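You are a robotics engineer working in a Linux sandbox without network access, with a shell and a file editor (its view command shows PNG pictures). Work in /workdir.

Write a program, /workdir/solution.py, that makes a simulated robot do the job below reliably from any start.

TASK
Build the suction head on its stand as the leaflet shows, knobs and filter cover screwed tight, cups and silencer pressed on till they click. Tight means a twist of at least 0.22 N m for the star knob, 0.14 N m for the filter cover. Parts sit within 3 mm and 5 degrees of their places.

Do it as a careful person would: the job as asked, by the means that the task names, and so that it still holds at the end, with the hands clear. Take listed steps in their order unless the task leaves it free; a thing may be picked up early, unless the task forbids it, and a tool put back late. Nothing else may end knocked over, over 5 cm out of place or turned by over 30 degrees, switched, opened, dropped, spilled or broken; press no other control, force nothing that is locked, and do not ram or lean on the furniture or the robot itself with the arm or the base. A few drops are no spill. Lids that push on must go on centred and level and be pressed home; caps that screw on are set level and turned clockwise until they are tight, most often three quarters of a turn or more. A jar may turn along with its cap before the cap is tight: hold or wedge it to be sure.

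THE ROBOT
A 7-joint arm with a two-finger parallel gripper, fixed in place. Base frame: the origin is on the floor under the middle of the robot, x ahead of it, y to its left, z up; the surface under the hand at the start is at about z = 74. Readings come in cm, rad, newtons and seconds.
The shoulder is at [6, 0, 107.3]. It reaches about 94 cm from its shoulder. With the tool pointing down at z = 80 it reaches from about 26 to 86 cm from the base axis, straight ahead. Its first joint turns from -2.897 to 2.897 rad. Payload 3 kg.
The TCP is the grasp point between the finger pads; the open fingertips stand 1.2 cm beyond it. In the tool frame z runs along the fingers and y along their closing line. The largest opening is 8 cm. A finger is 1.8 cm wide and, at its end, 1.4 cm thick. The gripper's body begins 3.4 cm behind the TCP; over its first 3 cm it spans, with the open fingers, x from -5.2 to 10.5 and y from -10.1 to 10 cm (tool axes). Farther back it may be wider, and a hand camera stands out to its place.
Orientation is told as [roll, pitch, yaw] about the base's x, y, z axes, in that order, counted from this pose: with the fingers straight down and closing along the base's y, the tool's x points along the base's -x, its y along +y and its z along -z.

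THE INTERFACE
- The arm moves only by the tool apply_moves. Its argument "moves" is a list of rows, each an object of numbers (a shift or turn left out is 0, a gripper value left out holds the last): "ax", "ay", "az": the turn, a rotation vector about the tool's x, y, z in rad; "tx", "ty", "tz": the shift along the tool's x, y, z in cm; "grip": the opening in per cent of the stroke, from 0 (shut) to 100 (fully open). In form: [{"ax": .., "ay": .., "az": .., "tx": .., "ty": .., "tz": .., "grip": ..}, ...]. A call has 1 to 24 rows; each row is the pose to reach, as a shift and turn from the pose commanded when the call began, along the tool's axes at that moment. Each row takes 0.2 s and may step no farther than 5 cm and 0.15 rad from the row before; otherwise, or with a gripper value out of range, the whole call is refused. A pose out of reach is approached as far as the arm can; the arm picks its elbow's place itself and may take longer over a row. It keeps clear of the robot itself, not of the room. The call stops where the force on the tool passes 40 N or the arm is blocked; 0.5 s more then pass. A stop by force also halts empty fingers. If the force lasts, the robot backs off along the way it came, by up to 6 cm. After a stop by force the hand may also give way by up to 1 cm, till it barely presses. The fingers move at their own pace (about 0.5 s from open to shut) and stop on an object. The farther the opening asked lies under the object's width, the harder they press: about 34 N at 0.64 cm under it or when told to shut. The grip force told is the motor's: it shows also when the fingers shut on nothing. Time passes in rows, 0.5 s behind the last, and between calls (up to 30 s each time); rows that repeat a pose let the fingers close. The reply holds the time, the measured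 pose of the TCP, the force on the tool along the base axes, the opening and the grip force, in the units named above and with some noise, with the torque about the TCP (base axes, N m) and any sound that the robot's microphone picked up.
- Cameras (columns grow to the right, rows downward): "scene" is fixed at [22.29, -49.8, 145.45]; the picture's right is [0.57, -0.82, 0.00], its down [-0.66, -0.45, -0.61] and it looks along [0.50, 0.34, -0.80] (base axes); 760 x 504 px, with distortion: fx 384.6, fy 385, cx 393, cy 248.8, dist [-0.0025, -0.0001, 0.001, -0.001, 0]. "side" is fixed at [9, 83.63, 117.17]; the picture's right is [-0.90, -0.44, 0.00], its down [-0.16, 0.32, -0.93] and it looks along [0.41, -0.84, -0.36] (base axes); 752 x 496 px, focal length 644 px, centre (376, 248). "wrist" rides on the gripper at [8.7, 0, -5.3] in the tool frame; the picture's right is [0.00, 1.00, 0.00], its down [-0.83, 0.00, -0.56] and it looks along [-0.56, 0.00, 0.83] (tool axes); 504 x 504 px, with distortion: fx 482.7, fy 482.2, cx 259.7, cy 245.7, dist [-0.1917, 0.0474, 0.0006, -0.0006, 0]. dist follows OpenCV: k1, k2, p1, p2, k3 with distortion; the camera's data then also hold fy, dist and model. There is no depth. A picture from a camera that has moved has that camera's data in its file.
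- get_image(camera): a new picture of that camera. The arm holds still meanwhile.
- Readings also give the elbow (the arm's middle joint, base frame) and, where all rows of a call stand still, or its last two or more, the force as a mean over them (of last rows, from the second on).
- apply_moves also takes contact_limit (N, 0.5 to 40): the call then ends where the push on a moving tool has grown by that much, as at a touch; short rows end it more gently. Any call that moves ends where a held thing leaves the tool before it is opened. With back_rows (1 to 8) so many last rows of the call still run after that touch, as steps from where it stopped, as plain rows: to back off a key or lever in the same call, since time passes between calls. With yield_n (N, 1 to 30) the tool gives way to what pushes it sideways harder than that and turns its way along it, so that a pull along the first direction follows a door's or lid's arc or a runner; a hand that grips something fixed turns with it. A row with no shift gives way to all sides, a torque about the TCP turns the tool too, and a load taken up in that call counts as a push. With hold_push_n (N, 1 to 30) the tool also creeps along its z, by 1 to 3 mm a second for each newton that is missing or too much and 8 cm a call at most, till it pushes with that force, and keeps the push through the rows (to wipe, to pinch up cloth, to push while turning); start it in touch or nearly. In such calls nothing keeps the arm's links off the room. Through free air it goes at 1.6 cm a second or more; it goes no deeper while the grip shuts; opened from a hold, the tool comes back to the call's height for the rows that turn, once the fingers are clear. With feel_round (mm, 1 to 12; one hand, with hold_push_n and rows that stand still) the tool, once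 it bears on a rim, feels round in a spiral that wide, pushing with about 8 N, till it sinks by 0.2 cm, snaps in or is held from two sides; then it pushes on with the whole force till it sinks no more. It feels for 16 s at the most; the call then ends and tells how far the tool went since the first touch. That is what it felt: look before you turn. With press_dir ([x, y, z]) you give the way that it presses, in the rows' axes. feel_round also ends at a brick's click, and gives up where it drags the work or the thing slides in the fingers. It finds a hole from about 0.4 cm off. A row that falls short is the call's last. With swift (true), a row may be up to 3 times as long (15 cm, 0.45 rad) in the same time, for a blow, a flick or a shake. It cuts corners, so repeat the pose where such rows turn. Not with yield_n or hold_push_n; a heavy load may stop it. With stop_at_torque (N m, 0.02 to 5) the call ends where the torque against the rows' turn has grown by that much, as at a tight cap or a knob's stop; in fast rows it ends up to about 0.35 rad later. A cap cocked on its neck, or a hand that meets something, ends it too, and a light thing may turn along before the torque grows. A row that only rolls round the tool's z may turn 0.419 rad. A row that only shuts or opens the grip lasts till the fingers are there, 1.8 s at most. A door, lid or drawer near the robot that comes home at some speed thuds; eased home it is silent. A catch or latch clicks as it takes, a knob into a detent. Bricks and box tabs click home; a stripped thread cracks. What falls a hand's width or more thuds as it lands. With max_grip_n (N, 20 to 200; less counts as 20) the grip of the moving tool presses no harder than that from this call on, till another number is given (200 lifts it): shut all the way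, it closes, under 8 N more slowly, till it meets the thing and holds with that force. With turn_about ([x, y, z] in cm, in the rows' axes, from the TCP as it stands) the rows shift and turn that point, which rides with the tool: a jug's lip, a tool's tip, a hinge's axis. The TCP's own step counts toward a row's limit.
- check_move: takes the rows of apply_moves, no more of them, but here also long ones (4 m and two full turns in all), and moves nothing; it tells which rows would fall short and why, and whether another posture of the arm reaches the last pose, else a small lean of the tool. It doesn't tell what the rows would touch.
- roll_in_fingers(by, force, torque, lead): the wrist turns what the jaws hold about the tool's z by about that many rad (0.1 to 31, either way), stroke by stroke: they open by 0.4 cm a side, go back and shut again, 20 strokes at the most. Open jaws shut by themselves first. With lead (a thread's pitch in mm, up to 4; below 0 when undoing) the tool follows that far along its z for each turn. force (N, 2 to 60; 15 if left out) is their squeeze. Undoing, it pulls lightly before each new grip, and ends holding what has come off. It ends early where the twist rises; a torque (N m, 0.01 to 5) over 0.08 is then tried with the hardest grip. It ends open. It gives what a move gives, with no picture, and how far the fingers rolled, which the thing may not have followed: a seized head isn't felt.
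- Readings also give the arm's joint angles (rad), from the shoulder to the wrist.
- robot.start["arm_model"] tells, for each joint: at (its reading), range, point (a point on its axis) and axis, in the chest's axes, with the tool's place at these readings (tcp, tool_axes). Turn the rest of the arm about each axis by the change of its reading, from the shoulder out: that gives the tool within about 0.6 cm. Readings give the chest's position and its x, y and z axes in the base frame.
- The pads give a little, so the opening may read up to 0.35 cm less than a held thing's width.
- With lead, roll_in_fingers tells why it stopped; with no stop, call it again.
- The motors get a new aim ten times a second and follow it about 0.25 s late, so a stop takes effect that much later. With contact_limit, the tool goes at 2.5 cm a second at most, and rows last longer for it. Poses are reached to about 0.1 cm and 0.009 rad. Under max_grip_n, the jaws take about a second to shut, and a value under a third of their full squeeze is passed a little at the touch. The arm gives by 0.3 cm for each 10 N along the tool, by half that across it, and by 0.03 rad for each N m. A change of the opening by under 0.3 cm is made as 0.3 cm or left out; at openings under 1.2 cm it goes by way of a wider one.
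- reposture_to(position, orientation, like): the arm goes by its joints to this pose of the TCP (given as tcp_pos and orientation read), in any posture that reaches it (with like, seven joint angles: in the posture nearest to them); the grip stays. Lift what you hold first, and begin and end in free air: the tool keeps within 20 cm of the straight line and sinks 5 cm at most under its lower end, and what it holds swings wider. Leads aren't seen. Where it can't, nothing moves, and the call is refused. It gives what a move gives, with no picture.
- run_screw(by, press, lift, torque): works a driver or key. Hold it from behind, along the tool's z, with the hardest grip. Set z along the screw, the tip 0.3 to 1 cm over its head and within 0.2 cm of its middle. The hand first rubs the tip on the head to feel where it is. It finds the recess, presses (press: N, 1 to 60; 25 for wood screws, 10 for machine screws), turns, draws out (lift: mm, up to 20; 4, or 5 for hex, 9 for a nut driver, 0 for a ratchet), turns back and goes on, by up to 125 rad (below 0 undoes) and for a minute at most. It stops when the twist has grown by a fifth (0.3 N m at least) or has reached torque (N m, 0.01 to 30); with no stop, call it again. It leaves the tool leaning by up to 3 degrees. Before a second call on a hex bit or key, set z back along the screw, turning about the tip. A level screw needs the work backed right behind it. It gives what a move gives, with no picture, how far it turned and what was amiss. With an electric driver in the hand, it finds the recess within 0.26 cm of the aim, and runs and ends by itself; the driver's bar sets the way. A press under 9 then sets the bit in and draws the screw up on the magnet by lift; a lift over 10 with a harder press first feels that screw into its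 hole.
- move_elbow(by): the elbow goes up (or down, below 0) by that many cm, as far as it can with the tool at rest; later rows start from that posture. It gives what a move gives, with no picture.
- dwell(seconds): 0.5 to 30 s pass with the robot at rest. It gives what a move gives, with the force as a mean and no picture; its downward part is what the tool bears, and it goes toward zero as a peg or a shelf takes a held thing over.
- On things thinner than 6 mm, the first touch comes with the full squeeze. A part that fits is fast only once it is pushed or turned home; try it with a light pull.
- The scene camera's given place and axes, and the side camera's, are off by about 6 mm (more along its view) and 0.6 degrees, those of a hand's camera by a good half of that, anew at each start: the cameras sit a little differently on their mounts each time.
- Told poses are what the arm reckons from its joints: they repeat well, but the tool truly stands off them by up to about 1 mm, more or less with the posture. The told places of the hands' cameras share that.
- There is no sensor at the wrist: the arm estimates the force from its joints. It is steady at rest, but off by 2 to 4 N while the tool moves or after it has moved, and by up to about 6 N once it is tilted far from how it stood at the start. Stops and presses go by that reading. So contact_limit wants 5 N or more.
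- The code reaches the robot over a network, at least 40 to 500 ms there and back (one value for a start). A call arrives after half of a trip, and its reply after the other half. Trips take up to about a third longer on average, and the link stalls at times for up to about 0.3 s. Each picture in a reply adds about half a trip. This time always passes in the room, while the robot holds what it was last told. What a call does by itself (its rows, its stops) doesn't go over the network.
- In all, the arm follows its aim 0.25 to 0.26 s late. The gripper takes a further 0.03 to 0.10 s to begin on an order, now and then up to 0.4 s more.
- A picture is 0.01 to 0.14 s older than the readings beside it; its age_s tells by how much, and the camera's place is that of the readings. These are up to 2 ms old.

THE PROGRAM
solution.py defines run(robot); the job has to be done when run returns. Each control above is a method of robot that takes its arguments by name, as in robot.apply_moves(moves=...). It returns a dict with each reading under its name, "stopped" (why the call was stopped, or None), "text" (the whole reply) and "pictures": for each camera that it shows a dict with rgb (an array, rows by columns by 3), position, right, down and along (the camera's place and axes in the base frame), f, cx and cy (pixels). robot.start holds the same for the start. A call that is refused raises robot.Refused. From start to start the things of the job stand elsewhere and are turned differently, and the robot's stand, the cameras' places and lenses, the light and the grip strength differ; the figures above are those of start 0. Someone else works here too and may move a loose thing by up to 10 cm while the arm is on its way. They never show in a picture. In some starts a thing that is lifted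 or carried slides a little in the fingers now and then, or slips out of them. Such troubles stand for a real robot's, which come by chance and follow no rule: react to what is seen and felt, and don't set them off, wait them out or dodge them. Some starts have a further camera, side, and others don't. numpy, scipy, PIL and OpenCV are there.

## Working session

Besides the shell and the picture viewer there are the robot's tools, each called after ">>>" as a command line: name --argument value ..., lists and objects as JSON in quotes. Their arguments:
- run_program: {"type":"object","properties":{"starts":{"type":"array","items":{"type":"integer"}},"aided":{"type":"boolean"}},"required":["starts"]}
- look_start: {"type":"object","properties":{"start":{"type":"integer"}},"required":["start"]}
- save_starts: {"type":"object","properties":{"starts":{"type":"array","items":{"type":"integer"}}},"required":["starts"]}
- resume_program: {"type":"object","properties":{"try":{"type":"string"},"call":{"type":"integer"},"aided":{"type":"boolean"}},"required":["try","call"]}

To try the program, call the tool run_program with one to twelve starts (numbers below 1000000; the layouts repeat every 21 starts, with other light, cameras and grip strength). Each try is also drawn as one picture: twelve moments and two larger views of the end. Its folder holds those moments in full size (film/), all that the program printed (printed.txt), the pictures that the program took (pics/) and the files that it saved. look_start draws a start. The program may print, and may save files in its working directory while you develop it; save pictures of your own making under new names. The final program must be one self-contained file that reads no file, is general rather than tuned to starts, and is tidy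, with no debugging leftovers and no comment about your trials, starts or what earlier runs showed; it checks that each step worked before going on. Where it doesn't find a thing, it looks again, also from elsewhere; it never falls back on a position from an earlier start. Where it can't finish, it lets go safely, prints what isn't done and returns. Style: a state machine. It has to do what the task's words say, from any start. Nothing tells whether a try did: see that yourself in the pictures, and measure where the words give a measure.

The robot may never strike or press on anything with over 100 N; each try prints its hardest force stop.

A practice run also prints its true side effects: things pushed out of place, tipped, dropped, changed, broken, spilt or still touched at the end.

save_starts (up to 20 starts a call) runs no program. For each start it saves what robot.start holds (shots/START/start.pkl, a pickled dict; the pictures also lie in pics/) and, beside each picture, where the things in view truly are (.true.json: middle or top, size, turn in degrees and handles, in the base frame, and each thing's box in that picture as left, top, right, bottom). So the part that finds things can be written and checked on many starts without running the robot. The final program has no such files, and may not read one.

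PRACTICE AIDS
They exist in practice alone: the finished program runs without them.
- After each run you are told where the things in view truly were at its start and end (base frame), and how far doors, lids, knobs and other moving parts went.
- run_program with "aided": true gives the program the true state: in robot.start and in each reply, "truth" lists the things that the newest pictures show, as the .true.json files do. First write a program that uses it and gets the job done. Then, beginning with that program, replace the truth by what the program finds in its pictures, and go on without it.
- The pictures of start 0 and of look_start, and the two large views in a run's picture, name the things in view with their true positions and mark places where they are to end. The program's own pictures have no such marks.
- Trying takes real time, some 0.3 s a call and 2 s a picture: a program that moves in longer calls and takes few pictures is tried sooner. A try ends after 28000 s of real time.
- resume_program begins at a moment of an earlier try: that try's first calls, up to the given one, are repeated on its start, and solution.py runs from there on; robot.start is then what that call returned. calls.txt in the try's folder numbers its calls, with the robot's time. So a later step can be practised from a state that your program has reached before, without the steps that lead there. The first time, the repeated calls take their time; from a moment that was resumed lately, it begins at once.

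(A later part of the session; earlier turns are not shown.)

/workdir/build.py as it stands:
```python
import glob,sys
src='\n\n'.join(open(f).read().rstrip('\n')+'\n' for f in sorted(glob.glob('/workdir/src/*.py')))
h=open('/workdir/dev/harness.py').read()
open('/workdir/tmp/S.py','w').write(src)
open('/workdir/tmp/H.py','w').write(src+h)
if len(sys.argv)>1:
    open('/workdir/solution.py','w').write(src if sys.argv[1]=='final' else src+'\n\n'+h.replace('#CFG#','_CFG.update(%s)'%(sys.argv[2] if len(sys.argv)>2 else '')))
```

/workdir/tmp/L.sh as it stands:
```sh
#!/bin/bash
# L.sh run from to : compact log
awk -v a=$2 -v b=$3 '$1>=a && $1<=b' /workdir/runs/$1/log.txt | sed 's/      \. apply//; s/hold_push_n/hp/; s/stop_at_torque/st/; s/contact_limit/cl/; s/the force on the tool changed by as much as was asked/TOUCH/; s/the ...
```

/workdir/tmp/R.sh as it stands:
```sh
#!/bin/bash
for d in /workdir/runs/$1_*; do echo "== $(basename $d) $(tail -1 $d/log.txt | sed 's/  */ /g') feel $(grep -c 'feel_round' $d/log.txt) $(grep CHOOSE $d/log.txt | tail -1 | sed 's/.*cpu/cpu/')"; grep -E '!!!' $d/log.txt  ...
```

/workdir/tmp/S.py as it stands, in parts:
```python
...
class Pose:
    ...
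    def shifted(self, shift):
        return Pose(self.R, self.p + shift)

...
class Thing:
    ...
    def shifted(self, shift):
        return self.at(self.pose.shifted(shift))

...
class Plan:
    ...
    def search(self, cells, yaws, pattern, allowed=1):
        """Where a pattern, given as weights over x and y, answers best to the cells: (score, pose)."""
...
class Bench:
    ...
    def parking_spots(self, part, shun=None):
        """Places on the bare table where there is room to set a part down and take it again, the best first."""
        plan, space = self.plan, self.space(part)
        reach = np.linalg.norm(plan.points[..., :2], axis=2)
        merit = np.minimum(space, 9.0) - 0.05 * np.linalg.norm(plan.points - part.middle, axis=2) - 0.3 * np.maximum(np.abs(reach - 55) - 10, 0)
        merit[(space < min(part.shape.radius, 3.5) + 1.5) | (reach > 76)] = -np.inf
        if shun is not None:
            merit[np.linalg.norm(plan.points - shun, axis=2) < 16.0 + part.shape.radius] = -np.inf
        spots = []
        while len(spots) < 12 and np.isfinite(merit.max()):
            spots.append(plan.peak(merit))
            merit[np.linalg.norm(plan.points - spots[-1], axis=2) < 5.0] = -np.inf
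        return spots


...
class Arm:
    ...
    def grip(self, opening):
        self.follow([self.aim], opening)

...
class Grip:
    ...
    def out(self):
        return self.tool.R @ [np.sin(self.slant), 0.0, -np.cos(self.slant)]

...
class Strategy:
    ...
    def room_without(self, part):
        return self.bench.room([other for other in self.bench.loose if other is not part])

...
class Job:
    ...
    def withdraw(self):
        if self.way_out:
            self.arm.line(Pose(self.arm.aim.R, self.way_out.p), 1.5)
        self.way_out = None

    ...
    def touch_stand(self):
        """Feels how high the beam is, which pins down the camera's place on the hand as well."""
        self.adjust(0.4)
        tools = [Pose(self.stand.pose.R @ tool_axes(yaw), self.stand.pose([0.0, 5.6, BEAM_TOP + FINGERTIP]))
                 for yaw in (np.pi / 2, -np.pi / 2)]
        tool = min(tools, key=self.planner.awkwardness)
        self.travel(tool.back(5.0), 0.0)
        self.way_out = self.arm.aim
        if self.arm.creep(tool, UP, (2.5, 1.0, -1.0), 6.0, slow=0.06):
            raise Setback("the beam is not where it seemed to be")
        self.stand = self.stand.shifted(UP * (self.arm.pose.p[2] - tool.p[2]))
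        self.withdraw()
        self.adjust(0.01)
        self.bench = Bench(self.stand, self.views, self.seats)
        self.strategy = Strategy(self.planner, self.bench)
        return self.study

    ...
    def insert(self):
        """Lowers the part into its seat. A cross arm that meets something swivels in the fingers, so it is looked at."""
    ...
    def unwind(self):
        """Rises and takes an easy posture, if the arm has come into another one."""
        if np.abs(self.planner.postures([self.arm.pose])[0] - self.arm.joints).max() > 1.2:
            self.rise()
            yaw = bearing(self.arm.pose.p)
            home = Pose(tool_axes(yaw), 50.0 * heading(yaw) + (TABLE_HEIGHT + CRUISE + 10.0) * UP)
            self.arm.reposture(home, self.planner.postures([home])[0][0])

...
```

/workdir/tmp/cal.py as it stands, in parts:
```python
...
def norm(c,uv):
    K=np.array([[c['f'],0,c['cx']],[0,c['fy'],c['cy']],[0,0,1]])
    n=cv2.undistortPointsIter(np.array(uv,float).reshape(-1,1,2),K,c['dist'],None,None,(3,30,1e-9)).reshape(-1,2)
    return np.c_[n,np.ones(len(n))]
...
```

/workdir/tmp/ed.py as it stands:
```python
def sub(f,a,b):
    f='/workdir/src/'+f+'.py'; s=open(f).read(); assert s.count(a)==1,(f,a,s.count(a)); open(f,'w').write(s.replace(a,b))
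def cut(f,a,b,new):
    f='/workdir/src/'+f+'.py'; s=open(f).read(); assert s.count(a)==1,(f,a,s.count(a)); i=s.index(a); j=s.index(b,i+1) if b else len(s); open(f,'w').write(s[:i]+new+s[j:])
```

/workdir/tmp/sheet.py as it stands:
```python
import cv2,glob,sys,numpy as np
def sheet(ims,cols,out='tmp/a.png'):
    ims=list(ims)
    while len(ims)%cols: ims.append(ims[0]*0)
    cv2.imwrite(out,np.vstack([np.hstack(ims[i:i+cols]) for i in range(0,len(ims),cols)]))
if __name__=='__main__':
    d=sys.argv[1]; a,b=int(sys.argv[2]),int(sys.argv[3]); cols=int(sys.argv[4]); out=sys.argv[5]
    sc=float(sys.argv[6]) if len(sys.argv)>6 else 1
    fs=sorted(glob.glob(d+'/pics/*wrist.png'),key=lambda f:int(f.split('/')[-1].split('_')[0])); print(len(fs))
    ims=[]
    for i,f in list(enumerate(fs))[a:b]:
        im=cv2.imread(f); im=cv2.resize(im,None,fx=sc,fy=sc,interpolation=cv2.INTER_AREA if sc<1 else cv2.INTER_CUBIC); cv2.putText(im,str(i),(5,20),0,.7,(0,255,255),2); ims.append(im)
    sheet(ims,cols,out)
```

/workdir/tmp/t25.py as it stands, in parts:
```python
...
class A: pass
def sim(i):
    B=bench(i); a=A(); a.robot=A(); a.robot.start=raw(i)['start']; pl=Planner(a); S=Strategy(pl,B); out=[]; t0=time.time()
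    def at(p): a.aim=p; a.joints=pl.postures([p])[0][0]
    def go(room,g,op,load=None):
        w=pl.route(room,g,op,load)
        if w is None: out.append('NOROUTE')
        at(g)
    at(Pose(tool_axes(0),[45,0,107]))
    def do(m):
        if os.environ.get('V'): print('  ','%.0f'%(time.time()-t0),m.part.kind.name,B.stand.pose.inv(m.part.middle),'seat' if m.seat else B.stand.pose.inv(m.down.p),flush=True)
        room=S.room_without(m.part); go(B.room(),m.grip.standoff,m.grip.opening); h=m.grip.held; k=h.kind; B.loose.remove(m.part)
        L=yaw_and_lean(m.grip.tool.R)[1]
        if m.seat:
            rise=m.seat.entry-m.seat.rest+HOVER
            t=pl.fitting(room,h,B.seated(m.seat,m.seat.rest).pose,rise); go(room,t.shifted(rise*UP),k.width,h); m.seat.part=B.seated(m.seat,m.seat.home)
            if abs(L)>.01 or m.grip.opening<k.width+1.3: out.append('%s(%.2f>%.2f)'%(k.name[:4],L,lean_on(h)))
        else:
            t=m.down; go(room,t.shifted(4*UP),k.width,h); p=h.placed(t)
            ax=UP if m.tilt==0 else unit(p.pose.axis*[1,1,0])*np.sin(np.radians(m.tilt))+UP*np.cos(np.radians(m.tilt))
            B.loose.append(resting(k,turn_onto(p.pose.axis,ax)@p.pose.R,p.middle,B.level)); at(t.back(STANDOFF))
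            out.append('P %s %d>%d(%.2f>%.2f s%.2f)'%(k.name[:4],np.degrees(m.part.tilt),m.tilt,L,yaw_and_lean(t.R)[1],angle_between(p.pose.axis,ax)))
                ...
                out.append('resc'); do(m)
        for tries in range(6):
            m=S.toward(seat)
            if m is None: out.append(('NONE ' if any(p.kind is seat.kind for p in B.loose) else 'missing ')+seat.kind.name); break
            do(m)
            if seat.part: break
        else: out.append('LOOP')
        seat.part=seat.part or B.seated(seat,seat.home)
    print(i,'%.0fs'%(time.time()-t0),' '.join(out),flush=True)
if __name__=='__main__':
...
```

>>> resume_program --try "024_start14" --call 166 --aided true

```text
start 14: the program ran to its end; ended at 854 s after 232 calls; force stops 0; side effects: none; picture: runs/025_start14/film.png
truly, at the start (base frame, cm): cross arm middle [57.4, 13.5, 77.1], turned -169.0 degrees; plunger spring middle [29.5, 43.8, 74.7], turned -91.0 degrees; brass collar middle [46.0, 61.1, 75.1], turned 87.0 degrees; plunger spring middle [28.3, 17.4, 75.3], turned 112.0 degrees; brass collar middle [45.6, 36.7, 74.5], turned 172.0 degrees; cross arm middle [44.3, 1.5, 77.1], turned 158.0 degrees; plunger spring middle [61.9, 53.0, 75.3], turned 175.0 degrees; brass collar middle [60.2, 28.9, 74.5], turned 125.0 degrees; plunger spring middle [40.6, 70.3, 75.3], turned 124.0 degrees; brass collar middle [35.8, 61.1, 75.1], turned -55.0 degrees; filter element middle [31.2, 9.8, 75.5], turned -102.0 degrees; vacuum ejector middle [36.7, 18.2, 75.1], turned -92.0 degrees; star knob middle [68.3, -6.3, 75.2], turned 140.0 degrees; bellows cup middle [29.0, 65.2, 75.3], turned 83.0 degrees; bellows cup middle [28.5, 48.7, 75.3], turned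 173.0 degrees; star knob middle [57.9, -7.7, 75.2], turned 169.0 degrees
truly, at the end (base frame, cm): cross arm middle [57.4, 13.5, 77.1], turned -169.0 degrees; plunger spring middle [29.5, 43.8, 74.7], turned -91.0 degrees; brass collar middle [46.0, 61.1, 75.1], turned 87.0 degrees; plunger spring middle [28.3, 17.4, 75.3], turned 112.0 degrees; brass collar middle [40.6, 36.3, 74.5], turned -89.0 degrees; cross arm middle [44.3, 1.5, 77.1], turned 158.0 degrees; plunger spring middle [61.9, 53.0, 75.3], turned 175.0 degrees; brass collar middle [61.9, -17.7, 74.5], turned 96.0 degrees; plunger spring middle [40.6, 70.3, 75.3], turned 124.0 degrees; brass collar middle [35.8, 61.1, 75.1], turned -55.0 degrees; filter element middle [31.2, 9.8, 75.5], turned -102.0 degrees; vacuum ejector middle [46.0, 17.5, 83.1], turned -111.0 degrees; star knob middle [68.3, -6.3, 75.2], turned 140.0 degrees; bellows cup middle [29.0, 65.2, 75.3], turned 83.0 degrees; bellows cup middle [28.5, 48.7, 75.3], turned 173.0 degrees; star knob middle [57.9, -7.7, 75.2], turned 169.0 degrees
Setback in grasp: the ejector has slipped out
Setback in recover: the ejector has slipped out
Not done: filter element, filter cover, silencer, cross arm, cross arm, star knob, star knob, spring, spring, spring, spring, collar, collar, collar, collar, cup, cup, cup, cup
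```

```bash
cd /workdir; tmp/L.sh 025_start14 166 182; grep -E '>>|!!!|END' runs/025_start14/log.txt | sed 's/  */ /g' | cut -c1-180; n=$(grep '!!!' runs/025_start14/log.txt | head -1 | awk '{print $1}'); tmp/L.sh 025_start14 $((n-4)) $((n+3))
```

```text
 166 CHOOSE cpu 1 mem 104
 166 >> collar [45.34 30.15 74.5 ] t0 to DRAG [-4.95 6.29 0. ] yaw/lean [3.14 1.04] open 0.0 slant 0.00 skew 0.00 at [-0.5 9.18 0.5 ]
 166 APPROACH 
 167 15 [37.56 30.19 80.25] F [ 2. 5. -3.] Mz -0.34 w 0.00 g 17 
 168 relocated 0.61 collar [45.41 30.02 74.5 ] t0 moved [ 0.07 -0.13 0. ] true-est [ 0.09 0.18 -0. ] tilt 180
 168 REACH_IN 
 169 1 [37.63 30.05 80.22] F [ 3. 6. -4.] Mz -0.45 w 0.00 g 17 
 170 9 {'cl': 7.0} [41.07 30.05 78.17] F [ 1. 4. -4.] Mz -0.37 w 0.00 g 17 
 171 14 {'cl': 7.0} [42.82 30.02 77.23] F [ 1. 4. -1.] Mz -0.25 w 0.00 g 17 
 172 11 {'cl': 7.0} [44.19 30.01 76.58] F [ 0. 3. -1.] Mz -0.39 w 0.00 g 17 
 172 DRAG 
 173 8 {'hp': 5.0} [44.22 30.04 76.37] F [1. 2. 6.] Mz -0.24 w 0.00 g 17 
 174 23 {'hp': 5.0} [39.31 36.24 76.35] F [4. 1. 4.] Mz -0.33 w 0.00 g 16 
 175 1 [39.25 36.31 76.68] F [ 1. 4. -5.] Mz -0.37 w 0.00 g 16 
 176 5 [32.77 36.27 80.41] F [ 3. 4. -3.] Mz -0.50 w 0.00 g 17 
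 176 SURVEY 
 177 24 [45.3 -7.46 95.27] F [ 2. 3. -1.] Mz 0.08 w 7.97 g 0 
 178 17 [ 29.66 -25.65 106.66] F [-1. 1. -1.] Mz 0.00 w 7.97 g 0 
 180 8 [ 27.42 -7.43 106.7 ] F [-1. 0. 1.] Mz 0.14 w 7.97 g 0 
 182 7 [ 25.77 9.79 106.8 ] F [-2. 0. 0.] Mz 0.14 w 7.97 g 0 
 166 0.0 >> collar [45.34 30.15 74.5 ] t0 to DRAG [-4.95 6.29 0. ] yaw/lean [3.14 1.04] open 0.0 slant 0.00 skew 0.00 at [-0.5 9.18 0.5 ]
 256 537.7 >> collar [60.12 28.93 74.49] t0 to table 0 yaw/lean [-0.01 0. ] open 3.5 slant 0.00 skew 0.00 at [14.28 7.95 0.5 ]
 271 594.1 >> ejector [36.58 18.18 75.1 ] t90 to table 90 yaw/lean [-0.04 -0.15] open 3.6 slant 0.00 skew -0.00 at [-9.26 -2.78 1.1 ]
 286 628.3 >> ejector [ 56.13 -26.84 75.1 ] t90 to table 0 yaw/lean [ 2.09 -0.53] open 3.6 slant 0.00 skew -0.00 at [ 10.26 -47.81 1.1 ]
 295 644.0 !!! grasp Setback('the ejector has slipped out') 
 296 644.4 !!! recover Setback('the ejector has slipped out') 
 363 770.3 >> ejector [ 53.3 -21.88 75.1 ] t90 to table 0 yaw/lean [1.83 0.92] open 3.6 slant 0.00 skew -0.00 at [ 7.43 -42.86 1.1 ]
 379 822.1 >> ejector [ 61.42 -27.44 76.08] t0 to seat yaw/lean [0.17 0. ] open 3.6 slant 0.00 skew 0.00 at [ 15.55 -48.42 2.08]
 398 854.1 END 1 setbacks 3 turned [0.0, 0.0, 0.0]
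 291 14 {'cl': 7.0} [ 57.07 -28.28 77.13] F [ 1. -1. 2.] Mz 0.33 w 3.55 g 0 
 292 11 {'cl': 7.0} [ 56.64 -27.67 75.87] F [-1. 0. 2.] Mz 0.16 w 3.55 g 0 
 292 GRASP 
 293 1 [ 56.64 -27.66 75.86] F [-1. 0. 2.] Mz 0.16 w 2.08 g 24 
 294 1 [ 56.65 -27.68 75.96] F [-2. 1. 1.] Mz 0.13 w 2.08 g 24 
 295 5 [ 58.53 -30.96 82.37] F [-1. 4. -3.] Mz 0.24 w 1.10 g 0 
 295 !!! grasp Setback('the ejector has slipped out') 
 295 RECOVER 
 296 4 [ 58.54 -30.95 82.36] F [-1. 4. -3.] Mz 0.24 w 0.00 g 19 row 1: the held thing left the tool
 296 !!! recover Setback('the ejector has slipped out') 
 296 RECOVER 
 296 SURVEY 
 297 23 [ 29.18 -22.17 106.99] F [-0. 2. 2.] Mz 0.12 w 8.00 g 0 
```

```bash
cd /workdir; python3 - <<'E'
import sys; sys.path.insert(0,'tmp')
from ed import *
sub('g_job','''        self.withdraw()
        self.unwind()
        if self.loaded:''','''        self.withdraw()
        if self.held:
            self.arm.grip(0.0)
        self.unwind()
        if self.loaded:''')
E
python3 - <<'E'
import glob,re,numpy as np
for f in sorted(glob.glob('/workdir/runs/0[12]*/log.txt')):
    L=open(f).read().splitlines(); g=None; st=None; n=0; out=[]
    for i,l in enumerate(L):
        m=re.search(r'calibrate \d+ \[(.*?)\]',l)
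        if m: st=np.array(m.group(1).split(),float)
        if 'GRASP' in l:
            n+=1; g=i
        if '!!!' in l and 'slipped' in l and 'recover' not in l:
            j=max(k for k in range(i) if ' . apply' in L[k]); P=lambda s:np.array(re.search(r'\[(.*?)\] F',s).group(1).split(),float)
            p0,p1=P(L[g+1]),P(L[j])
            out.append('#%d %s %s dt %.1f moved %.0f up %.0f dstand %s'%(n,l.split()[3],l.split("the ")[1].split(' has')[0],float(L[j].split()[1])-float(L[g+1].split()[1]),np.linalg.norm(p1-p0),p1[2]-p0[2],st is not None and int(np.linalg.norm((p1-st)[:2]))))
    if out: print(f.split('/')[3],n,'|',' ; '.join(out))
E
```

```text
017_start1 25 | #8 grasp cross arm dt 12.4 moved 1 up -1 dstand 29 ; #12 grasp spring dt 12.7 moved 0 up -0 dstand 18
019_start11 30 | #5 carry filter element dt 14.0 moved 17 up 5 dstand 30 ; #11 grasp cross arm dt 11.7 moved 0 up -0 dstand 24
019_start8 27 | #10 carry cross arm dt 13.2 moved 1 up 1 dstand 25
021_start14 56 | #9 park silencer dt 10.6 moved 14 up 13 dstand 26 ; #24 park collar dt 8.3 moved 1 up 1 dstand 41 ; #49 grasp collar dt 2.0 moved 5 up 5 dstand 31
021_start3 26 | #13 carry star knob dt 4.2 moved 22 up 18 dstand 16
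021_start6 55 | #7 park silencer dt 9.6 moved 17 up 7 dstand 42 ; #23 carry cup dt 4.8 moved 26 up 15 dstand 12 ; #44 grasp cup dt 2.5 moved 7 up 6 dstand 24
024_start14 29 | #1 grasp collar dt 2.5 moved 7 up 6 dstand 19 ; #3 park ejector dt 6.3 moved 11 up 11 dstand 47 ; #27 park collar dt 5.5 moved 38 up 15 dstand 17 ; #28 grasp collar dt 1.9 moved 5 up 5 dstand 20
025_start14 5 | #3 grasp ejector dt 2.4 moved 8 up 7 dstand False
```

```bash
cd /workdir; python3 build.py dev "most=6"; rm -rf runs/01[0-8]_*/*.pk
```

```text
(no output)
```

>>> run_program --starts '[35,27,32,29,22,41,36]' --aided true

```text
start 35: the program ran to its end; ended at 1997 s after 854 calls; force stops 1, the hardest at 42 N; side effects: none; picture: runs/026_start35/film.png
truly, at the start (base frame, cm): cross arm middle [57.4, 13.5, 77.1], turned -169.0 degrees; plunger spring middle [29.5, 43.8, 74.7], turned -91.0 degrees; brass collar middle [46.0, 61.1, 75.1], turned 87.0 degrees; plunger spring middle [28.3, 17.4, 75.3], turned 112.0 degrees; brass collar middle [45.6, 36.7, 74.5], turned 172.0 degrees; cross arm middle [44.3, 1.5, 77.1], turned 158.0 degrees; plunger spring middle [61.9, 53.0, 75.3], turned 175.0 degrees; brass collar middle [60.2, 28.9, 74.5], turned 125.0 degrees; plunger spring middle [40.6, 70.3, 75.3], turned 124.0 degrees; brass collar middle [35.8, 61.1, 75.1], turned -55.0 degrees; filter element middle [31.2, 9.8, 75.5], turned -102.0 degrees; vacuum ejector middle [36.7, 18.2, 75.1], turned -92.0 degrees; star knob middle [68.3, -6.3, 75.2], turned 140.0 degrees; bellows cup middle [29.0, 65.2, 75.3], turned 83.0 degrees; bellows cup middle [28.5, 48.7, 75.3], turned 173.0 degrees; star knob middle [57.9, -7.7, 75.2], turned 169.0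 degrees
truly, at the end (base frame, cm): cross arm middle [46.0, 11.5, 84.1], turned -90.0 degrees; plunger spring middle [52.4, 30.5, 83.9], turned -161.0 degrees; brass collar middle [39.5, 30.6, 85.7], turned 104.0 degrees; plunger spring middle [39.5, 11.6, 83.9], turned 128.0 degrees; brass collar middle [52.5, 11.5, 85.7], turned 126.0 degrees; cross arm middle [46.0, 30.5, 84.1], turned -91.0 degrees; plunger spring middle [52.5, 11.5, 83.9], turned 146.0 degrees; brass collar middle [39.6, 11.6, 85.7], turned 126.0 degrees; plunger spring middle [39.4, 30.5, 83.9], turned 107.0 degrees; brass collar middle [52.5, 30.5, 85.7], turned -52.0 degrees; filter element middle [45.9, 23.6, 83.3], turned -101.0 degrees; vacuum ejector middle [46.0, 17.5, 83.1], turned -40.0 degrees; star knob middle [46.0, 11.5, 83.4], turned 173.0 degrees; bellows cup middle [52.5, 30.5, 87.6], turned 51.0 degrees; bellows cup middle [52.5, 11.5, 87.6], turned 174.0 degrees; star knob middle [46.0, 30.5, 83.4], turned -174.0 degrees
The suction head is built.

start 27: the program ran to its end; ended at 1718 s after 832 calls; force stops 0; side effects: none; picture: runs/026_start27/film.png
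truly, at the start (base frame, cm): cross arm middle [49.4, 25.3, 77.1], turned -159.0 degrees; plunger spring middle [24.2, 44.6, 75.3], turned -173.0 degrees; brass collar middle [43.4, 76.5, 74.5], turned -147.0 degrees; plunger spring middle [61.4, 52.6, 75.3], turned -96.0 degrees; brass collar middle [30.2, 42.6, 74.5], turned 100.0 degrees; cross arm middle [72.4, 31.9, 77.1], turned -46.0 degrees; plunger spring middle [40.9, 71.3, 75.3], turned -141.0 degrees; brass collar middle [53.3, 61.1, 74.5], turned 125.0 degrees; plunger spring middle [17.1, 49.8, 75.3], turned -30.0 degrees; brass collar middle [28.1, 57.0, 75.5], turned 122.0 degrees; filter element middle [63.1, 36.2, 75.5], turned 157.0 degrees; vacuum ejector middle [55.5, 13.2, 76.1], turned 45.0 degrees; star knob middle [55.8, 47.8, 75.2], turned -130.0 degrees; bellows cup middle [24.4, 62.0, 76.3], turned 55.0 degrees; bellows cup middle [37.2, 34.9, 75.3], turned 119.0 degrees; star knob middle [58.6, 7.9, 75.2], turned -95.0 degrees
truly, at the end (base frame, cm): cross arm middle [56.2, 37.1, 84.1], turned -45.0 degrees; plunger spring middle [60.8, 41.6, 83.9], turned 157.0 degrees; brass collar middle [47.4, 55.2, 85.7], turned -26.0 degrees; plunger spring middle [51.6, 32.5, 83.9], turned -125.0 degrees; brass collar middle [51.6, 32.5, 85.7], turned 84.0 degrees; cross arm middle [42.8, 50.6, 84.1], turned -45.0 degrees; plunger spring middle [38.3, 45.9, 83.9], turned -142.0 degrees; brass collar middle [60.9, 41.7, 85.7], turned 80.0 degrees; plunger spring middle [47.4, 55.3, 83.9], turned -61.0 degrees; brass collar middle [38.3, 46.0, 85.7], turned 176.0 degrees; filter element middle [47.7, 45.6, 83.3], turned -113.0 degrees; vacuum ejector middle [52.0, 41.4, 83.1], turned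 150.0 degrees; star knob middle [56.2, 37.1, 83.4], turned 156.0 degrees; bellows cup middle [60.8, 41.7, 87.6], turned -31.0 degrees; bellows cup middle [51.6, 32.5, 87.6], turned 104.0 degrees; star knob middle [42.8, 50.6, 83.4], turned -96.0 degrees
Setback in grasp: the fingers did not get the filter cover right
The suction head is built.

start 32: the program ran to its end; ended at 1854 s after 821 calls; force stops 0; side effects: none; picture: runs/026_start32/film.png
truly, at the start (base frame, cm): cross arm middle [84.4, 13.1, 77.1], turned -140.0 degrees; plunger spring middle [34.3, 30.9, 75.3], turned -49.0 degrees; brass collar middle [44.0, 29.2, 74.5], turned 150.0 degrees; plunger spring middle [38.6, 50.0, 76.3], turned -119.0 degrees; brass collar middle [18.8, 46.5, 75.5], turned 52.0 degrees; cross arm middle [68.2, 5.4, 77.1], turned -39.0 degrees; plunger spring middle [35.0, 25.1, 75.3], turned -177.0 degrees; brass collar middle [64.1, 30.2, 74.5], turned 169.0 degrees; plunger spring middle [59.9, 26.4, 76.3], turned 146.0 degrees; brass collar middle [60.3, 34.5, 74.5], turned 70.0 degrees; filter element middle [88.2, -5.1, 75.5], turned -10.0 degrees; vacuum ejector middle [50.4, 12.8, 76.1], turned -96.0 degrees; star knob middle [78.0, -17.1, 75.2], turned 107.0 degrees; bellows cup middle [32.3, 62.4, 76.3], turned 138.0 degrees; bellows cup middle [26.6, 44.9, 76.3], turned 9.0 degrees; star knob middle [74.0, 21.9, 75.2], turned -122.0 degrees
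truly, at the end (base frame, cm): cross arm middle [46.3, 32.9, 84.1], turned 135.0 degrees; plunger spring middle [41.7, 28.3, 83.9], turned -25.0 degrees; brass collar middle [64.3, 24.1, 85.7], turned -173.0 degrees; plunger spring middle [50.9, 37.6, 83.9], turned -149.0 degrees; brass collar middle [41.7, 28.3, 85.7], turned 14.0 degrees; cross arm middle [59.8, 19.4, 84.1], turned -45.0 degrees; plunger spring middle [64.4, 24.1, 83.9], turned -144.0 degrees; brass collar middle [55.2, 14.8, 85.7], turned -41.0 degrees; plunger spring middle [55.2, 14.8, 83.9], turned 128.0 degrees; brass collar middle [50.9, 37.5, 85.7], turned 85.0 degrees; filter element middle [51.2, 27.9, 83.3], turned 36.0 degrees; vacuum ejector middle [55.5, 23.7, 83.1], turned -81.0 degrees; star knob middle [46.3, 32.9, 83.4], turned 130.0 degrees; bellows cup middle [64.3, 24.1, 87.6], turned 95.0 degrees; bellows cup middle [55.2, 14.8, 87.6], turned -20.0 degrees; star knob middle [59.8, 19.4, 83.4], turned -99.0 degrees
The suction head is built.

start 29: the program ran to its end; ended at 1790 s after 874 calls; force stops 0; side effects: none; picture: runs/026_start29/film.png
truly, at the start (base frame, cm): cross arm middle [60.2, 34.1, 77.1], turned -72.0 degrees; plunger spring middle [57.2, 56.3, 75.3], turned -146.0 degrees; brass collar middle [14.8, 51.6, 74.5], turned 80.0 degrees; plunger spring middle [45.4, 57.2, 75.3], turned 126.0 degrees; brass collar middle [23.6, 48.7, 75.1], turned -98.0 degrees; cross arm middle [37.0, 31.1, 77.1], turned 56.0 degrees; plunger spring middle [36.6, 82.9, 75.3], turned -78.0 degrees; brass collar middle [24.0, 41.7, 74.5], turned -49.0 degrees; plunger spring middle [45.4, 34.9, 75.3], turned -60.0 degrees; brass collar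 middle [28.0, 56.6, 75.5], turned 127.0 degrees; filter element middle [46.3, 23.1, 75.5], turned 81.0 degrees; vacuum ejector middle [50.4, 26.3, 76.1], turned -132.0 degrees; star knob middle [79.4, 30.8, 75.2], turned 127.0 degrees; bellows cup middle [13.4, 75.1, 75.3], turned -176.0 degrees; bellows cup middle [35.7, 48.9, 75.3], turned 67.0 degrees; star knob middle [59.5, 18.7, 75.2], turned 17.0 degrees
truly, at the end (base frame, cm): cross arm middle [42.8, 50.5, 84.1], turned -45.0 degrees; plunger spring middle [38.2, 45.9, 83.9], turned 94.0 degrees; brass collar middle [38.3, 46.0, 85.7], turned 51.0 degrees; plunger spring middle [60.9, 41.7, 83.9], turned 135.0 degrees; brass collar middle [47.4, 55.2, 85.7], turned -165.0 degrees; cross arm middle [56.2, 37.1, 84.1], turned 135.0 degrees; plunger spring middle [47.4, 55.2, 83.9], turned 27.0 degrees; brass collar middle [51.7, 32.6, 85.7], turned -80.0 degrees; plunger spring middle [51.6, 32.6, 83.9], turned -58.0 degrees; brass collar middle [60.9, 41.7, 85.7], turned 143.0 degrees; filter element middle [47.7, 45.7, 83.3], turned 141.0 degrees; vacuum ejector middle [52.0, 41.4, 83.1], turned -118.0 degrees; star knob middle [42.8, 50.6, 83.4], turned 116.0 degrees; bellows cup middle [38.2, 45.9, 87.6], turned 155.0 degrees; bellows cup middle [51.6, 32.6, 87.6], turned 72.0 degrees; star knob middle [56.2, 37.1, 83.4], turned 9.0 degrees
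Setback in grasp: the fingers did not get the silencer right
The suction head is built.

start 22: the program ran to its end; ended at 1446 s after 739 calls; force stops 0; side effects: none; picture: runs/026_start22/film.png
truly, at the start (base frame, cm): cross arm middle [44.5, 28.4, 77.1], turned -152.0 degrees; plunger spring middle [44.7, 58.3, 75.3], turned -64.0 degrees; brass collar middle [19.3, 74.9, 74.5], turned -4.0 degrees; plunger spring middle [35.0, 27.1, 75.3], turned 61.0 degrees; brass collar middle [9.8, 70.6, 74.5], turned -100.0 degrees; cross arm middle [60.7, 34.7, 77.1], turned -57.0 degrees; plunger spring middle [57.9, 45.8, 75.3], turned 53.0 degrees; brass collar middle [43.0, 79.0, 74.5], turned -175.0 degrees; plunger spring middle [47.9, 64.9, 75.3], turned 120.0 degrees; brass collar middle [20.7, 53.1, 75.5], turned -121.0 degrees; filter element middle [49.2, 16.2, 75.5], turned -8.0 degrees; vacuum ejector middle [52.2, 12.3, 76.1], turned 117.0 degrees; star knob middle [75.5, 3.0, 75.2], turned 179.0 degrees; bellows cup middle [10.8, 56.5, 76.3], turned -132.0 degrees; bellows cup middle [26.7, 38.5, 75.3], turned -17.0 degrees; star knob middle [58.3, 22.0, 75.2], turned -107.0 degrees
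truly, at the end (base frame, cm): cross arm middle [52.7, 33.6, 84.1], turned -45.0 degrees; plunger spring middle [48.0, 29.0, 83.9], turned -79.0 degrees; brass collar middle [57.2, 38.2, 85.7], turned -48.0 degrees; plunger spring middle [34.6, 42.3, 83.9], turned 70.0 degrees; brass collar middle [34.7, 42.4, 85.7], turned -130.0 degrees; cross arm middle [39.2, 47.0, 84.1], turned 136.0 degrees; plunger spring middle [57.3, 38.2, 83.9], turned 39.0 degrees; brass collar middle [43.7, 51.7, 85.7], turned 20.0 degrees; plunger spring middle [43.7, 51.6, 83.9], turned 122.0 degrees; brass collar middle [48.0, 29.0, 85.7], turned -135.0 degrees; filter element middle [44.2, 42.1, 83.3], turned -9.0 degrees; vacuum ejector middle [48.4, 37.8, 83.1], turned 161.0 degrees; star knob middle [39.2, 47.0, 83.4], turned -154.0 degrees; bellows cup middle [43.7, 51.6, 87.6], turned -145.0 degrees; bellows cup middle [57.2, 38.2, 87.6], turned -17.0 degrees; star knob middle [52.7, 33.6, 83.4], turned 114.0 degrees
The suction head is built.

start 41: the program ran to its end; ended at 2255 s after 1000 calls; force stops 1, the hardest at 40 N; side effects: none; picture: runs/026_start41/film.png
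truly, at the start (base frame, cm): cross arm middle [54.5, -19.2, 77.1], turned 85.0 degrees; plunger spring middle [40.6, -6.9, 75.3], turned 63.0 degrees; brass collar middle [35.6, 25.9, 75.0], turned 83.0 degrees; plunger spring middle [47.9, -7.9, 76.3], turned 71.0 degrees; brass collar middle [65.6, 12.6, 74.5], turned 173.0 degrees; cross arm middle [68.3, -34.4, 77.1], turned 156.0 degrees; plunger spring middle [63.5, 13.1, 74.7], turned -178.0 degrees; brass collar middle [56.2, 16.7, 75.5], turned -92.0 degrees; plunger spring middle [66.3, 27.7, 75.3], turned 171.0 degrees; brass collar middle [65.4, -0.9, 74.5], turned 53.0 degrees; filter element middle [48.9, -31.7, 75.5], turned 145.0 degrees; star knob middle [33.6, -51.6, 75.2], turned -138.0 degrees; bellows cup middle [45.9, 6.9, 75.3], turned -173.0 degrees; bellows cup middle [39.8, 36.8, 75.5], turned 20.0 degrees; star knob middle [45.1, -56.5, 75.2], turned 176.0 degrees; bellows cup middle [66.8, 43.8, 75.3], turned 169.0 degrees
truly, at the end (base frame, cm): cross arm middle [51.0, 5.5, 84.1], turned -90.0 degrees; plunger spring middle [57.4, -13.5, 83.9], turned -78.0 degrees; brass collar middle [57.5, 5.5, 85.7], turned 76.0 degrees; plunger spring middle [44.5, -13.6, 83.9], turned 104.0 degrees; brass collar middle [57.5, -13.5, 85.7], turned 159.0 degrees; cross arm middle [51.0, -13.5, 84.1], turned -90.0 degrees; plunger spring middle [57.5, 5.5, 83.9], turned -164.0 degrees; brass collar middle [44.5, 5.5, 85.7], turned -23.0 degrees; plunger spring middle [44.5, 5.5, 83.9], turned 157.0 degrees; brass collar middle [44.5, -13.6, 85.7], turned 51.0 degrees; filter element middle [50.9, -1.5, 83.3], turned -123.0 degrees; vacuum ejector middle [51.0, -7.5, 83.1], turned 142.0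 degrees; star knob middle [51.0, -13.5, 83.4], turned -162.0 degrees; bellows cup middle [44.5, 5.5, 87.6], turned -134.0 degrees; bellows cup middle [44.5, -13.6, 87.6], turned -55.0 degrees; star knob middle [51.0, 5.5, 83.4], turned -165.0 degrees
Setback in reach_in: the fingers met something on the way to the spring
The suction head is built.

start 36: the program ran to its end; ended at 2023 s after 1013 calls; force stops 0; side effects: head cup1 on the floor; picture: runs/026_start36/film.png
truly, at the start (base frame, cm): cross arm middle [44.5, 25.0, 77.1], turned -141.0 degrees; plunger spring middle [31.2, 34.3, 75.3], turned -145.0 degrees; brass collar middle [23.8, 49.9, 75.5], turned 128.0 degrees; plunger spring middle [13.5, 70.0, 75.3], turned 54.0 degrees; brass collar middle [7.7, 52.1, 74.5], turned -112.0 degrees; cross arm middle [87.1, 20.4, 77.1], turned -148.0 degrees; plunger spring middle [31.7, 63.5, 76.3], turned 46.0 degrees; brass collar middle [35.3, 25.9, 74.5], turned 162.0 degrees; plunger spring middle [15.7, 73.4, 75.3], turned 133.0 degrees; brass collar middle [27.9, 41.3, 74.5], turned -138.0 degrees; filter element middle [56.2, 28.6, 75.5], turned -22.0 degrees; vacuum ejector middle [57.2, 1.6, 76.1], turned 88.0 degrees; star knob middle [87.9, 8.5, 75.2], turned -122.0 degrees; bellows cup middle [39.6, 72.6, 75.3], turned 10.0 degrees; bellows cup middle [33.5, 48.7, 75.3], turned 170.0 degrees; star knob middle [55.7, 18.0, 75.2], turned -164.0 degrees
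truly, at the end (base frame, cm): cross arm middle [52.6, 33.5, 84.1], turned -45.0 degrees; plunger spring middle [48.0, 28.9, 83.9], turned -173.0 degrees; brass collar middle [34.7, 42.5, 85.7], turned 129.0 degrees; plunger spring middle [34.7, 42.5, 83.9], turned 32.0 degrees; brass collar middle [43.9, 51.7, 85.7], turned -143.0 degrees; cross arm middle [39.3, 47.1, 84.1], turned 135.0 degrees; plunger spring middle [57.3, 38.2, 83.9], turned -34.0 degrees; brass collar middle [57.3, 38.1, 85.7], turned 153.0 degrees; plunger spring middle [43.9, 51.6, 83.9], turned 106.0 degrees; brass collar middle [48.0, 28.9, 85.7], turned -124.0 degrees; filter element middle [44.2, 42.1, 83.3], turned 53.0 degrees; vacuum ejector middle [48.4, 37.9, 83.1], turned 118.0 degrees; star knob middle [39.2, 47.0, 83.4], turned -114.0 degrees; bellows cup middle [48.0, 28.9, 87.6], turned -5.0 degrees; bellows cup middle [-25.5, 5.2, 1.7], turned -165.0 degrees; star knob middle [52.7, 33.6, 83.4], turned 171.0 degrees
Setback in grasp: the cross arm has slipped out
Setback in park: the cup has slipped out
Setback in choose: no cup is in sight and within reach
Setback in choose: no cup is in sight and within reach
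Setback in choose: no cup is in sight and within reach
Setback in choose: no cup is in sight and within reach
Setback in choose: no cup is in sight and within reach
Not done: cup
```

```bash
cd /workdir; tmp/R.sh 026 | grep -v 'no cup'; n=$(grep '!!! park' runs/026_start36/log.txt | head -1 | awk '{print $1}'); tmp/L.sh 026_start36 $((n-11)) $((n)) q; grep -n 'passed its limit' runs/026_*/log.txt | sed 's/  */ /g' | cut -c1-170
```

```text
== 026_start22  739 1445.5 END 20 setbacks 0 turned [np.float64(19.1), np.float64(38.7), np.float64(38.7)] feel 4 cpu 110 mem 564
== 026_start27  832 1718.1 END 20 setbacks 1 turned [np.float64(19.3), np.float64(38.7), np.float64(38.8)] feel 8 cpu 166 mem 584
 101 255.3 !!! grasp Setback('the fingers did not get the filter cover right') 
== 026_start29  874 1789.6 END 20 setbacks 1 turned [np.float64(19.1), np.float64(38.6), np.float64(38.7)] feel 6 cpu 171 mem 584
 240 521.7 !!! grasp Setback('the fingers did not get the silencer right') 
== 026_start32  821 1853.0 END 20 setbacks 0 turned [np.float64(19.4), np.float64(38.7), np.float64(38.7)] feel 7 cpu 163 mem 582
== 026_start35  854 1996.2 END 20 setbacks 0 turned [np.float64(19.3), np.float64(38.8), np.float64(39.0)] feel 5 cpu 119 mem 563
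== 026_start36 1013 2022.4 END 19 setbacks 7 turned [np.float64(19.2), np.float64(38.6), np.float64(38.6)] feel 4 cpu 177 mem 615
 255 565.9 !!! grasp Setback('the cross arm has slipped out') 
 778 1647.1 !!! park Setback('the cup has slipped out') 
== 026_start41 1000 2254.5 END 20 setbacks 1 turned [np.float64(19.4), np.float64(38.7), np.float64(38.5)] feel 5 cpu 294 mem 616
 142 401.2 !!! reach_in Setback('the fingers met something on the way to the spring') 
 767 17 {'cl': 24.0} [34.67 42.62 90.12] F [-5. -2. 6.] Mz -0.05 w 0.00 g 24 q [ 0.6 0.2 0.4 2.3 -0.1 0.6 0.3] row 11: TOUCH heard: snap
 768 2 [34.69 42.58 92.83] F [-2. 1. -2.] Mz 0.10 w 0.00 g 24 q [ 0.6 0.1 0.4 2.3 -0.1 0.7 0.2] 
 768 CHOOSE cpu 152 mem 580
 768 >> cup [33.47 48.71 75.28] t0 to table 0 yaw/lean [1.98 0.85] open 5.4 slant 0.00 skew 0.00 at [-2.85 14.74 1.35]
 768 APPROACH 
 769 19 [31.21 53.86 81.4 ] F [-2. 0. 2.] Mz -0.07 w 5.42 g 0 q [ 1. 1. 0.4 1.4 -0.8 1.7 -0.4] 
 770 relocated 0.88 cup [33.44 48.73 75.28] t0 moved [-0.02 0.02 0. ] true-est [ 0.06 -0.03 0.02] tilt 0
 770 REACH_IN 
 771 1 [31.23 53.86 81.42] F [-2. 0. 2.] Mz -0.08 w 5.42 g 0 q [ 1. 1. 0.4 1.4 -0.8 1.7 -0.4] 
 772 9 {'cl': 7.0} [32.36 51.11 78.8 ] F [ 1. -2. 2.] Mz -0.28 w 5.42 g 0 q [ 1. 0.9 0.4 1.5 -0.8 1.6 -0.3] 
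 773 14 {'cl': 7.0} [32.99 49.73 77.48] F [ 0. -3. 1.] Mz -0.11 w 5.42 g 0 q [ 0.9 0.9 0.4 1.5 -0.8 1.6 -0.3] 
 774 11 {'cl': 7.0} [33.4 48.81 76.44] F [ 1. -0. 1.] Mz -0.30 w 5.42 g 0 q [ 0.9 0.9 0.4 1.6 -0.8 1.5 -0.3] 
 774 GRASP 
 775 1 [33.39 48.82 76.51] F [ 1. -1. 4.] Mz -0.32 w 2.58 g 28 q [ 0.9 0.9 0.4 1.6 -0.8 1.5 -0.3] 
 776 1 [33.38 48.84 76.6 ] F [1. 0. 0.] Mz -0.23 w 2.58 g 29 q [ 0.9 0.9 0.4 1.6 -0.8 1.5 -0.3] 
 777 5 [31.18 53.89 81.48] F [ 0. -1. 4.] Mz -0.14 w 2.58 g 29 q [ 1. 1. 0.4 1.4 -0.8 1.7 -0.4] 
 777 PARK 
 778 24 [48.22 17.83 93.17] F [-0. -1. -2.] Mz 0.06 w 0.00 g 22 q [0.3 0.4 0. 1.9 0.2 1.7 0.2] row 23: the held thing left the tool heard: thud, thud, thud
 778 !!! park Setback('the cup has slipped out') 
 778 RECOVER 
runs/026_start35/log.txt:1078: 820 1929.6 . apply 3 {'hold_push_n': 8.0, 'feel_round': 4.0} [39.42 30.53 89.08] F [-6. -4. 5.] Mz 0.20 w 3.80 g 28 q [-0. 0. 0.7 2.7 -0.4 
runs/026_start35/log.txt:1079: 820 1929.6 . feel 1, -0.05, 107.29] | chest axes: [[1.0, 0.0, 0.0001], [0.0, 1.0, 0.0005], [-0.0001, -0.0005, 1.0]] | heard: snap | stops s
runs/026_start41/log.txt:379: 364 923.7 . apply 1 [50.76 -1.59 84.75] F [ 2. 1. -0.] Mz -0.02 w 4.29 g 0 q [ 0.3 0.2 -0.3 2.6 0.1 0.4 1.3] row 1: the force on the tool pa
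```

```bash
cd /workdir; cat tmp/u7.py; sed -n 1,60p tmp/HD.py
```

```text
from t25 import *
def top(B,z=9,x0=-24,x1=30,y0=-40,y1=40,extra=()):
    im=np.full((int((x1-x0)*z),int((y1-y0)*z),3),235,np.uint8)
    def px(p):
        q=B.stand.pose.inv(p); return np.stack([(y1-q[...,1])*z,(x1-q[...,0])*z],-1).astype(np.int32)
    for u in px(B.clutter): cv2.circle(im,tuple(map(int,u)),2,(0,0,255),-1)
    for t,col in [(b,(120,120,120)) for b in B.boards+[B.leaflet]]+[(p,(200,90,0)) for p in B.loose]+[(e,(0,160,0)) for e in extra]:
        for h in t.shape.hulls(): cv2.polylines(im,[cv2.convexHull(px(t.pose(h)))],True,col,1)
    for p in B.loose: cv2.putText(im,p.kind.name[:3]+('%d'%np.degrees(p.tilt) if p.tilt>.1 else ''),tuple(map(int,px(p.middle)+[8,-8])),0,.4,(0,0,0))
    cv2.arrowedLine(im,tuple(map(int,px(B.stand.pose.p))),tuple(map(int,px(B.stand.pose.p*.8))),(0,200,200),1)
    return im
if __name__=='__main__':
    ims=[]
    for i in map(int,sys.argv[1:]):
        B=bench(i); im=top(B); cv2.putText(im,str(i)+' r%.0f'%np.linalg.norm(B.stand.pose.p[:2]),(5,20),0,.7,(0,0,0),2); ims.append(im)
    sheet(ims,2,'/workdir/tmp/o.png')
import H,glob,time,pickle
from H import *
from sheet import sheet
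load=H._load
def overlay(v,things,z=2,crop=None,centre=None,col=(255,0,255)):
    im=cv2.resize(((v.photo.rgb[:,:,::-1]/255.)**.75*255).astype(np.uint8),None,fx=z,fy=z,interpolation=cv2.INTER_CUBIC)
    for t in things:
        pts,_=t.edges(v.pose.p); uv=v.pixels(pts[v.shows(pts)])
        for u in uv: cv2.circle(im,tuple(np.round(((u+.5)*z-.5)*8).astype(int)),6,col,-1,cv2.LINE_AA,3)
    if crop:
        c=(v.pixels(things[0].middle if centre is None else centre)+.5)*z
        im=cv2.getRectSubPix(im,(crop,crop),tuple(c))
    return im
def files(run,tag): return sorted(glob.glob(f'/workdir/runs/{run}/{tag}_*.pk'))
```

```bash
cd /workdir; for r in 026_start27 026_start29 024_start10; do n=$(grep '!!! grasp' runs/$r/log.txt | head -1 | awk '{print $1}'); tmp/L.sh $r $((n-8)) $((n)) | grep -E 'relocated|>>|GRASP|w 0.0|TOUCH' ; awk -v n=$n '$1>n' runs/$r/log.txt | grep '>>' | head -1 | sed 's/  */ /g' | cut -c1-100; done; tmp/L.sh 026_start41 134 143
```

```text
 93 relocated 0.73 star knob [60.28 21.9 75.29] t0 moved [-0.02 0.02 -0. ] true-est [ 0.02 -0.1 -0.09] tilt 0
 93 >> filter cover [65.51 46.04 76.19] t0 to table 0 yaw/lean [1.31 0. ] open 5.3 slant 0.00 skew 0.00 at [12.86 -9.87 2.12]
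 95 relocated 0.57 filter cover [65.48 46.04 76.19] t0 moved [-0.03 -0. 0. ] 
 99 GRASP 
 100 1 [65.5 46.04 77.54] F [-1. 0. 1.] Mz 0.24 w 0.00 g 23 
 161 372.7 >> filter cover [59.43 48.82 76.19] t0 to table 0 yaw/lean [1.21 0.15] open 5.3 slant 0.0
 234 relocated 0.78 silencer [67.42 9.97 76. ] t90 moved [ 0.1 0.11 -0. ] 
 238 GRASP 
 239 1 [66.76 9.82 76.6 ] F [0. 0. 1.] Mz -0.05 w 0.00 g 31 
 304 643.5 >> silencer [70.41 17.08 76.01] t90 to table 0 yaw/lean [ 0.91 -0.48] open 3.2 slant 0.00
 139 >> filter element [53.25 14. 75.56] t0 to seat yaw/lean [0.57 0. ] open 3.4 slant 0.00 skew -0.00 at [-12.77 7.97 1.5 ]
 141 relocated 0.64 filter element [53.25 13.99 75.56] t0 moved [-0. -0.01 -0. ] true-est [-0.05 -0.09 -0.06] tilt 0
 145 GRASP 
 146 1 [53.21 13.98 76.26] F [-0. -0. -1.] Mz 0.12 w 0.00 g 22 
 204 485.5 >> filter element [48.63 17.03 75.56] t0 to seat yaw/lean [0.55 0. ] open 3.4 slant 0.00 
 134 12 {'cl': 5.0} [ 56.77 -25.6 78.75] F [2. 0. 1.] Mz 0.00 w 2.02 g 35 
 135 11 {'cl': 5.0} [ 56.63 -25.62 77.65] F [1. 1. 2.] Mz -0.21 w 2.02 g 35 row 10: TOUCH
 136 1 [ 56.63 -25.62 77.65] F [1. 1. 1.] Mz -0.21 w 3.02 g 0 
 137 5 [ 58.86 -29.47 83.67] F [ 2. 1. -0.] Mz -0.15 w 3.02 g 0 
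 138 relocated 0.83 ejector [ 56.09 -24.67 76.11] t0 moved [-0.1 0.16 -0. ] true-est [ 0.11 -0.23 -0.01] tilt 0
 138 CHOOSE cpu 106 mem 567
 138 >> spring [47.8 -7.93 76.32] t0 to table 0 yaw/lean [ 0.1 -0.31] open 2.8 slant 0.16 skew -0.17 at [-3.11 -3.92 2.3 ]
 138 APPROACH 
 139 23 [43.44 -7.09 84.44] F [2. 0. 0.] Mz 0.14 w 2.73 g 0 
 140 relocated 0.72 spring [47.7 -7.88 76.32] t0 moved [-0.09 0.04 -0. ] true-est [ 0.2 -0.02 -0.02] tilt 0
 140 REACH_IN 
 141 1 [43.35 -7.12 84.43] F [ 2. 1. -0.] Mz 0.11 w 2.73 g 0 
 142 8 {'cl': 7.0} [43.93 -7.35 83.61] F [ 1. 0. -1.] Mz 0.09 w 2.73 g 0 
 142 !!! reach_in Setback('the fingers met something on the way to the spring') 
 142 RECOVER 
 143 1 [43.46 -7.05 84.54] F [ 1. 0. -0.] Mz -0.03 w 2.73 g 0 
```

```bash
cd /workdir; python3 build.py; python3 - <<'E'
s=open('/workdir/tmp/t25.py').read()
s=s.replace("""        room=S.room_without(m.part); go(""","""        if isinstance(m.grip,Drag):
            B.loose.remove(m.part); B.loose.append(m.part.shifted(m.grip.pull)); out.append('DRAG '+m.part.kind.name[:4]); return
        room=S.room_without(m.part); go(""")
s=s.replace("if w is None: out.append('NOROUTE')","""if w is None: out.append('NOROUTE')
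        elif load:
            P=np.array([a.aim.p]+[x.p for x in w]); d=np.linalg.norm(np.diff(P,axis=0),axis=1); stat[0]+=d.sum(); stat[1]+=d@(P[1:,2]-B.level); stat[2]+=1""")
s=s.replace("out=[]; t0","out=[]; stat=np.zeros(3); t0")
s=s.replace("h=m.grip.held; k","at(m.grip.standoff); h=m.grip.held; k")
s=s.replace("""print(i,'%.0fs'%(time.time()-t0),' '.join(out),flush=True)""","""print(i,'%.0fs'%(time.time()-t0),'lifts %d len %.0f height %.1f'%(stat[2],stat[0],stat[1]/stat[0]),' '.join(o for o in out if os.environ.get('A') or o[:2] in ('NO','LO','DR','mi')),flush=True)""")
open('/workdir/tmp/t25.py','w').write(s)
E
cd tmp; head -5 D.py; (timeout 560 python3 t25.py 0 1 2 3 4 5 6 7 8 9 10 > a1.txt 2>&1 &  timeout 560 python3 t25.py 11 12 13 14 15 16 17 18 19 20 > a2.txt 2>&1; wait); cat a1.txt a2.txt
```

```text
from S import *
import pickle,time,json,glob
from sheet import sheet
np.set_printoptions(precision=2,suppress=True,linewidth=170)
def raw(i): return pickle.load(open(f'/workdir/data/{i}.pkl','rb'))
Traceback (most recent call last):
  File "/workdir/tmp/t25.py", line 51, in <module>
    for i in map(int,sys.argv[1:]): sim(i)
                                    ~~~^^^
  File "/workdir/tmp/t25.py", line 12, in sim
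    B=bench(i); a=A(); a.robot=A(); a.robot.start=raw(i)['start']; pl=Planner(a); S=Strategy(pl,B); out=[]; stat=np.zeros(3); t0=time.time()
  File "/workdir/tmp/t25.py", line 6, in bench
    C,tr,cl,table,lf,loose=pickle.load(open(f'/workdir/data/c{i}.pkl','rb')); c=pickle.load(open('/workdir/data/cal.pkl','rb'))[i]
                                       ~~~~^^^^^^^^^^^^^^^^^^^^^^^^^^^^^^^^
FileNotFoundError: [Errno 2] No such file or directory: '/workdir/data/c0.pkl'
11 29s lifts 23 len 850 height 15.8 DRAG coll missing spring
12 33s lifts 24 len 851 height 15.9 
13 35s lifts 24 len 918 height 16.3 
14 29s lifts 28 len 1221 height 15.5 missing spring
15 25s lifts 24 len 915 height 16.5 
16 27s lifts 25 len 888 height 15.2 
17 90s lifts 27 len 1172 height 17.0 missing filter cover
18 49s lifts 26 len 1030 height 16.6 DRAG spri
19 85s lifts 28 len 1123 height 16.3 
20 111s lifts 33 len 1374 height 15.8 DRAG ejec
```

```bash
cd /workdir/tmp; sed -i 's/np.minimum(space, 9.0) - 0.05 \*/np.minimum(space, 9.0) - 0.12 */' S.py; (timeout 570 python3 t25.py 11 12 13 14 15 16 17 > a1.txt 2>&1 &  timeout 570 python3 t25.py 18 19 20 > a2.txt 2>&1; wait); cat a1.txt a2.txt
```

```text
11 32s lifts 23 len 813 height 16.7 DRAG coll missing spring
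12 37s lifts 25 len 892 height 15.9 
13 35s lifts 24 len 875 height 16.4 
14 32s lifts 28 len 1072 height 16.0 missing spring
15 26s lifts 24 len 847 height 16.8 
16 88s lifts 28 len 827 height 15.2 LOOP
17 96s lifts 27 len 1093 height 17.1 missing filter cover
18 47s lifts 26 len 935 height 16.0 DRAG spri
19 80s lifts 28 len 953 height 15.8 
20 104s lifts 32 len 1218 height 15.5 
```

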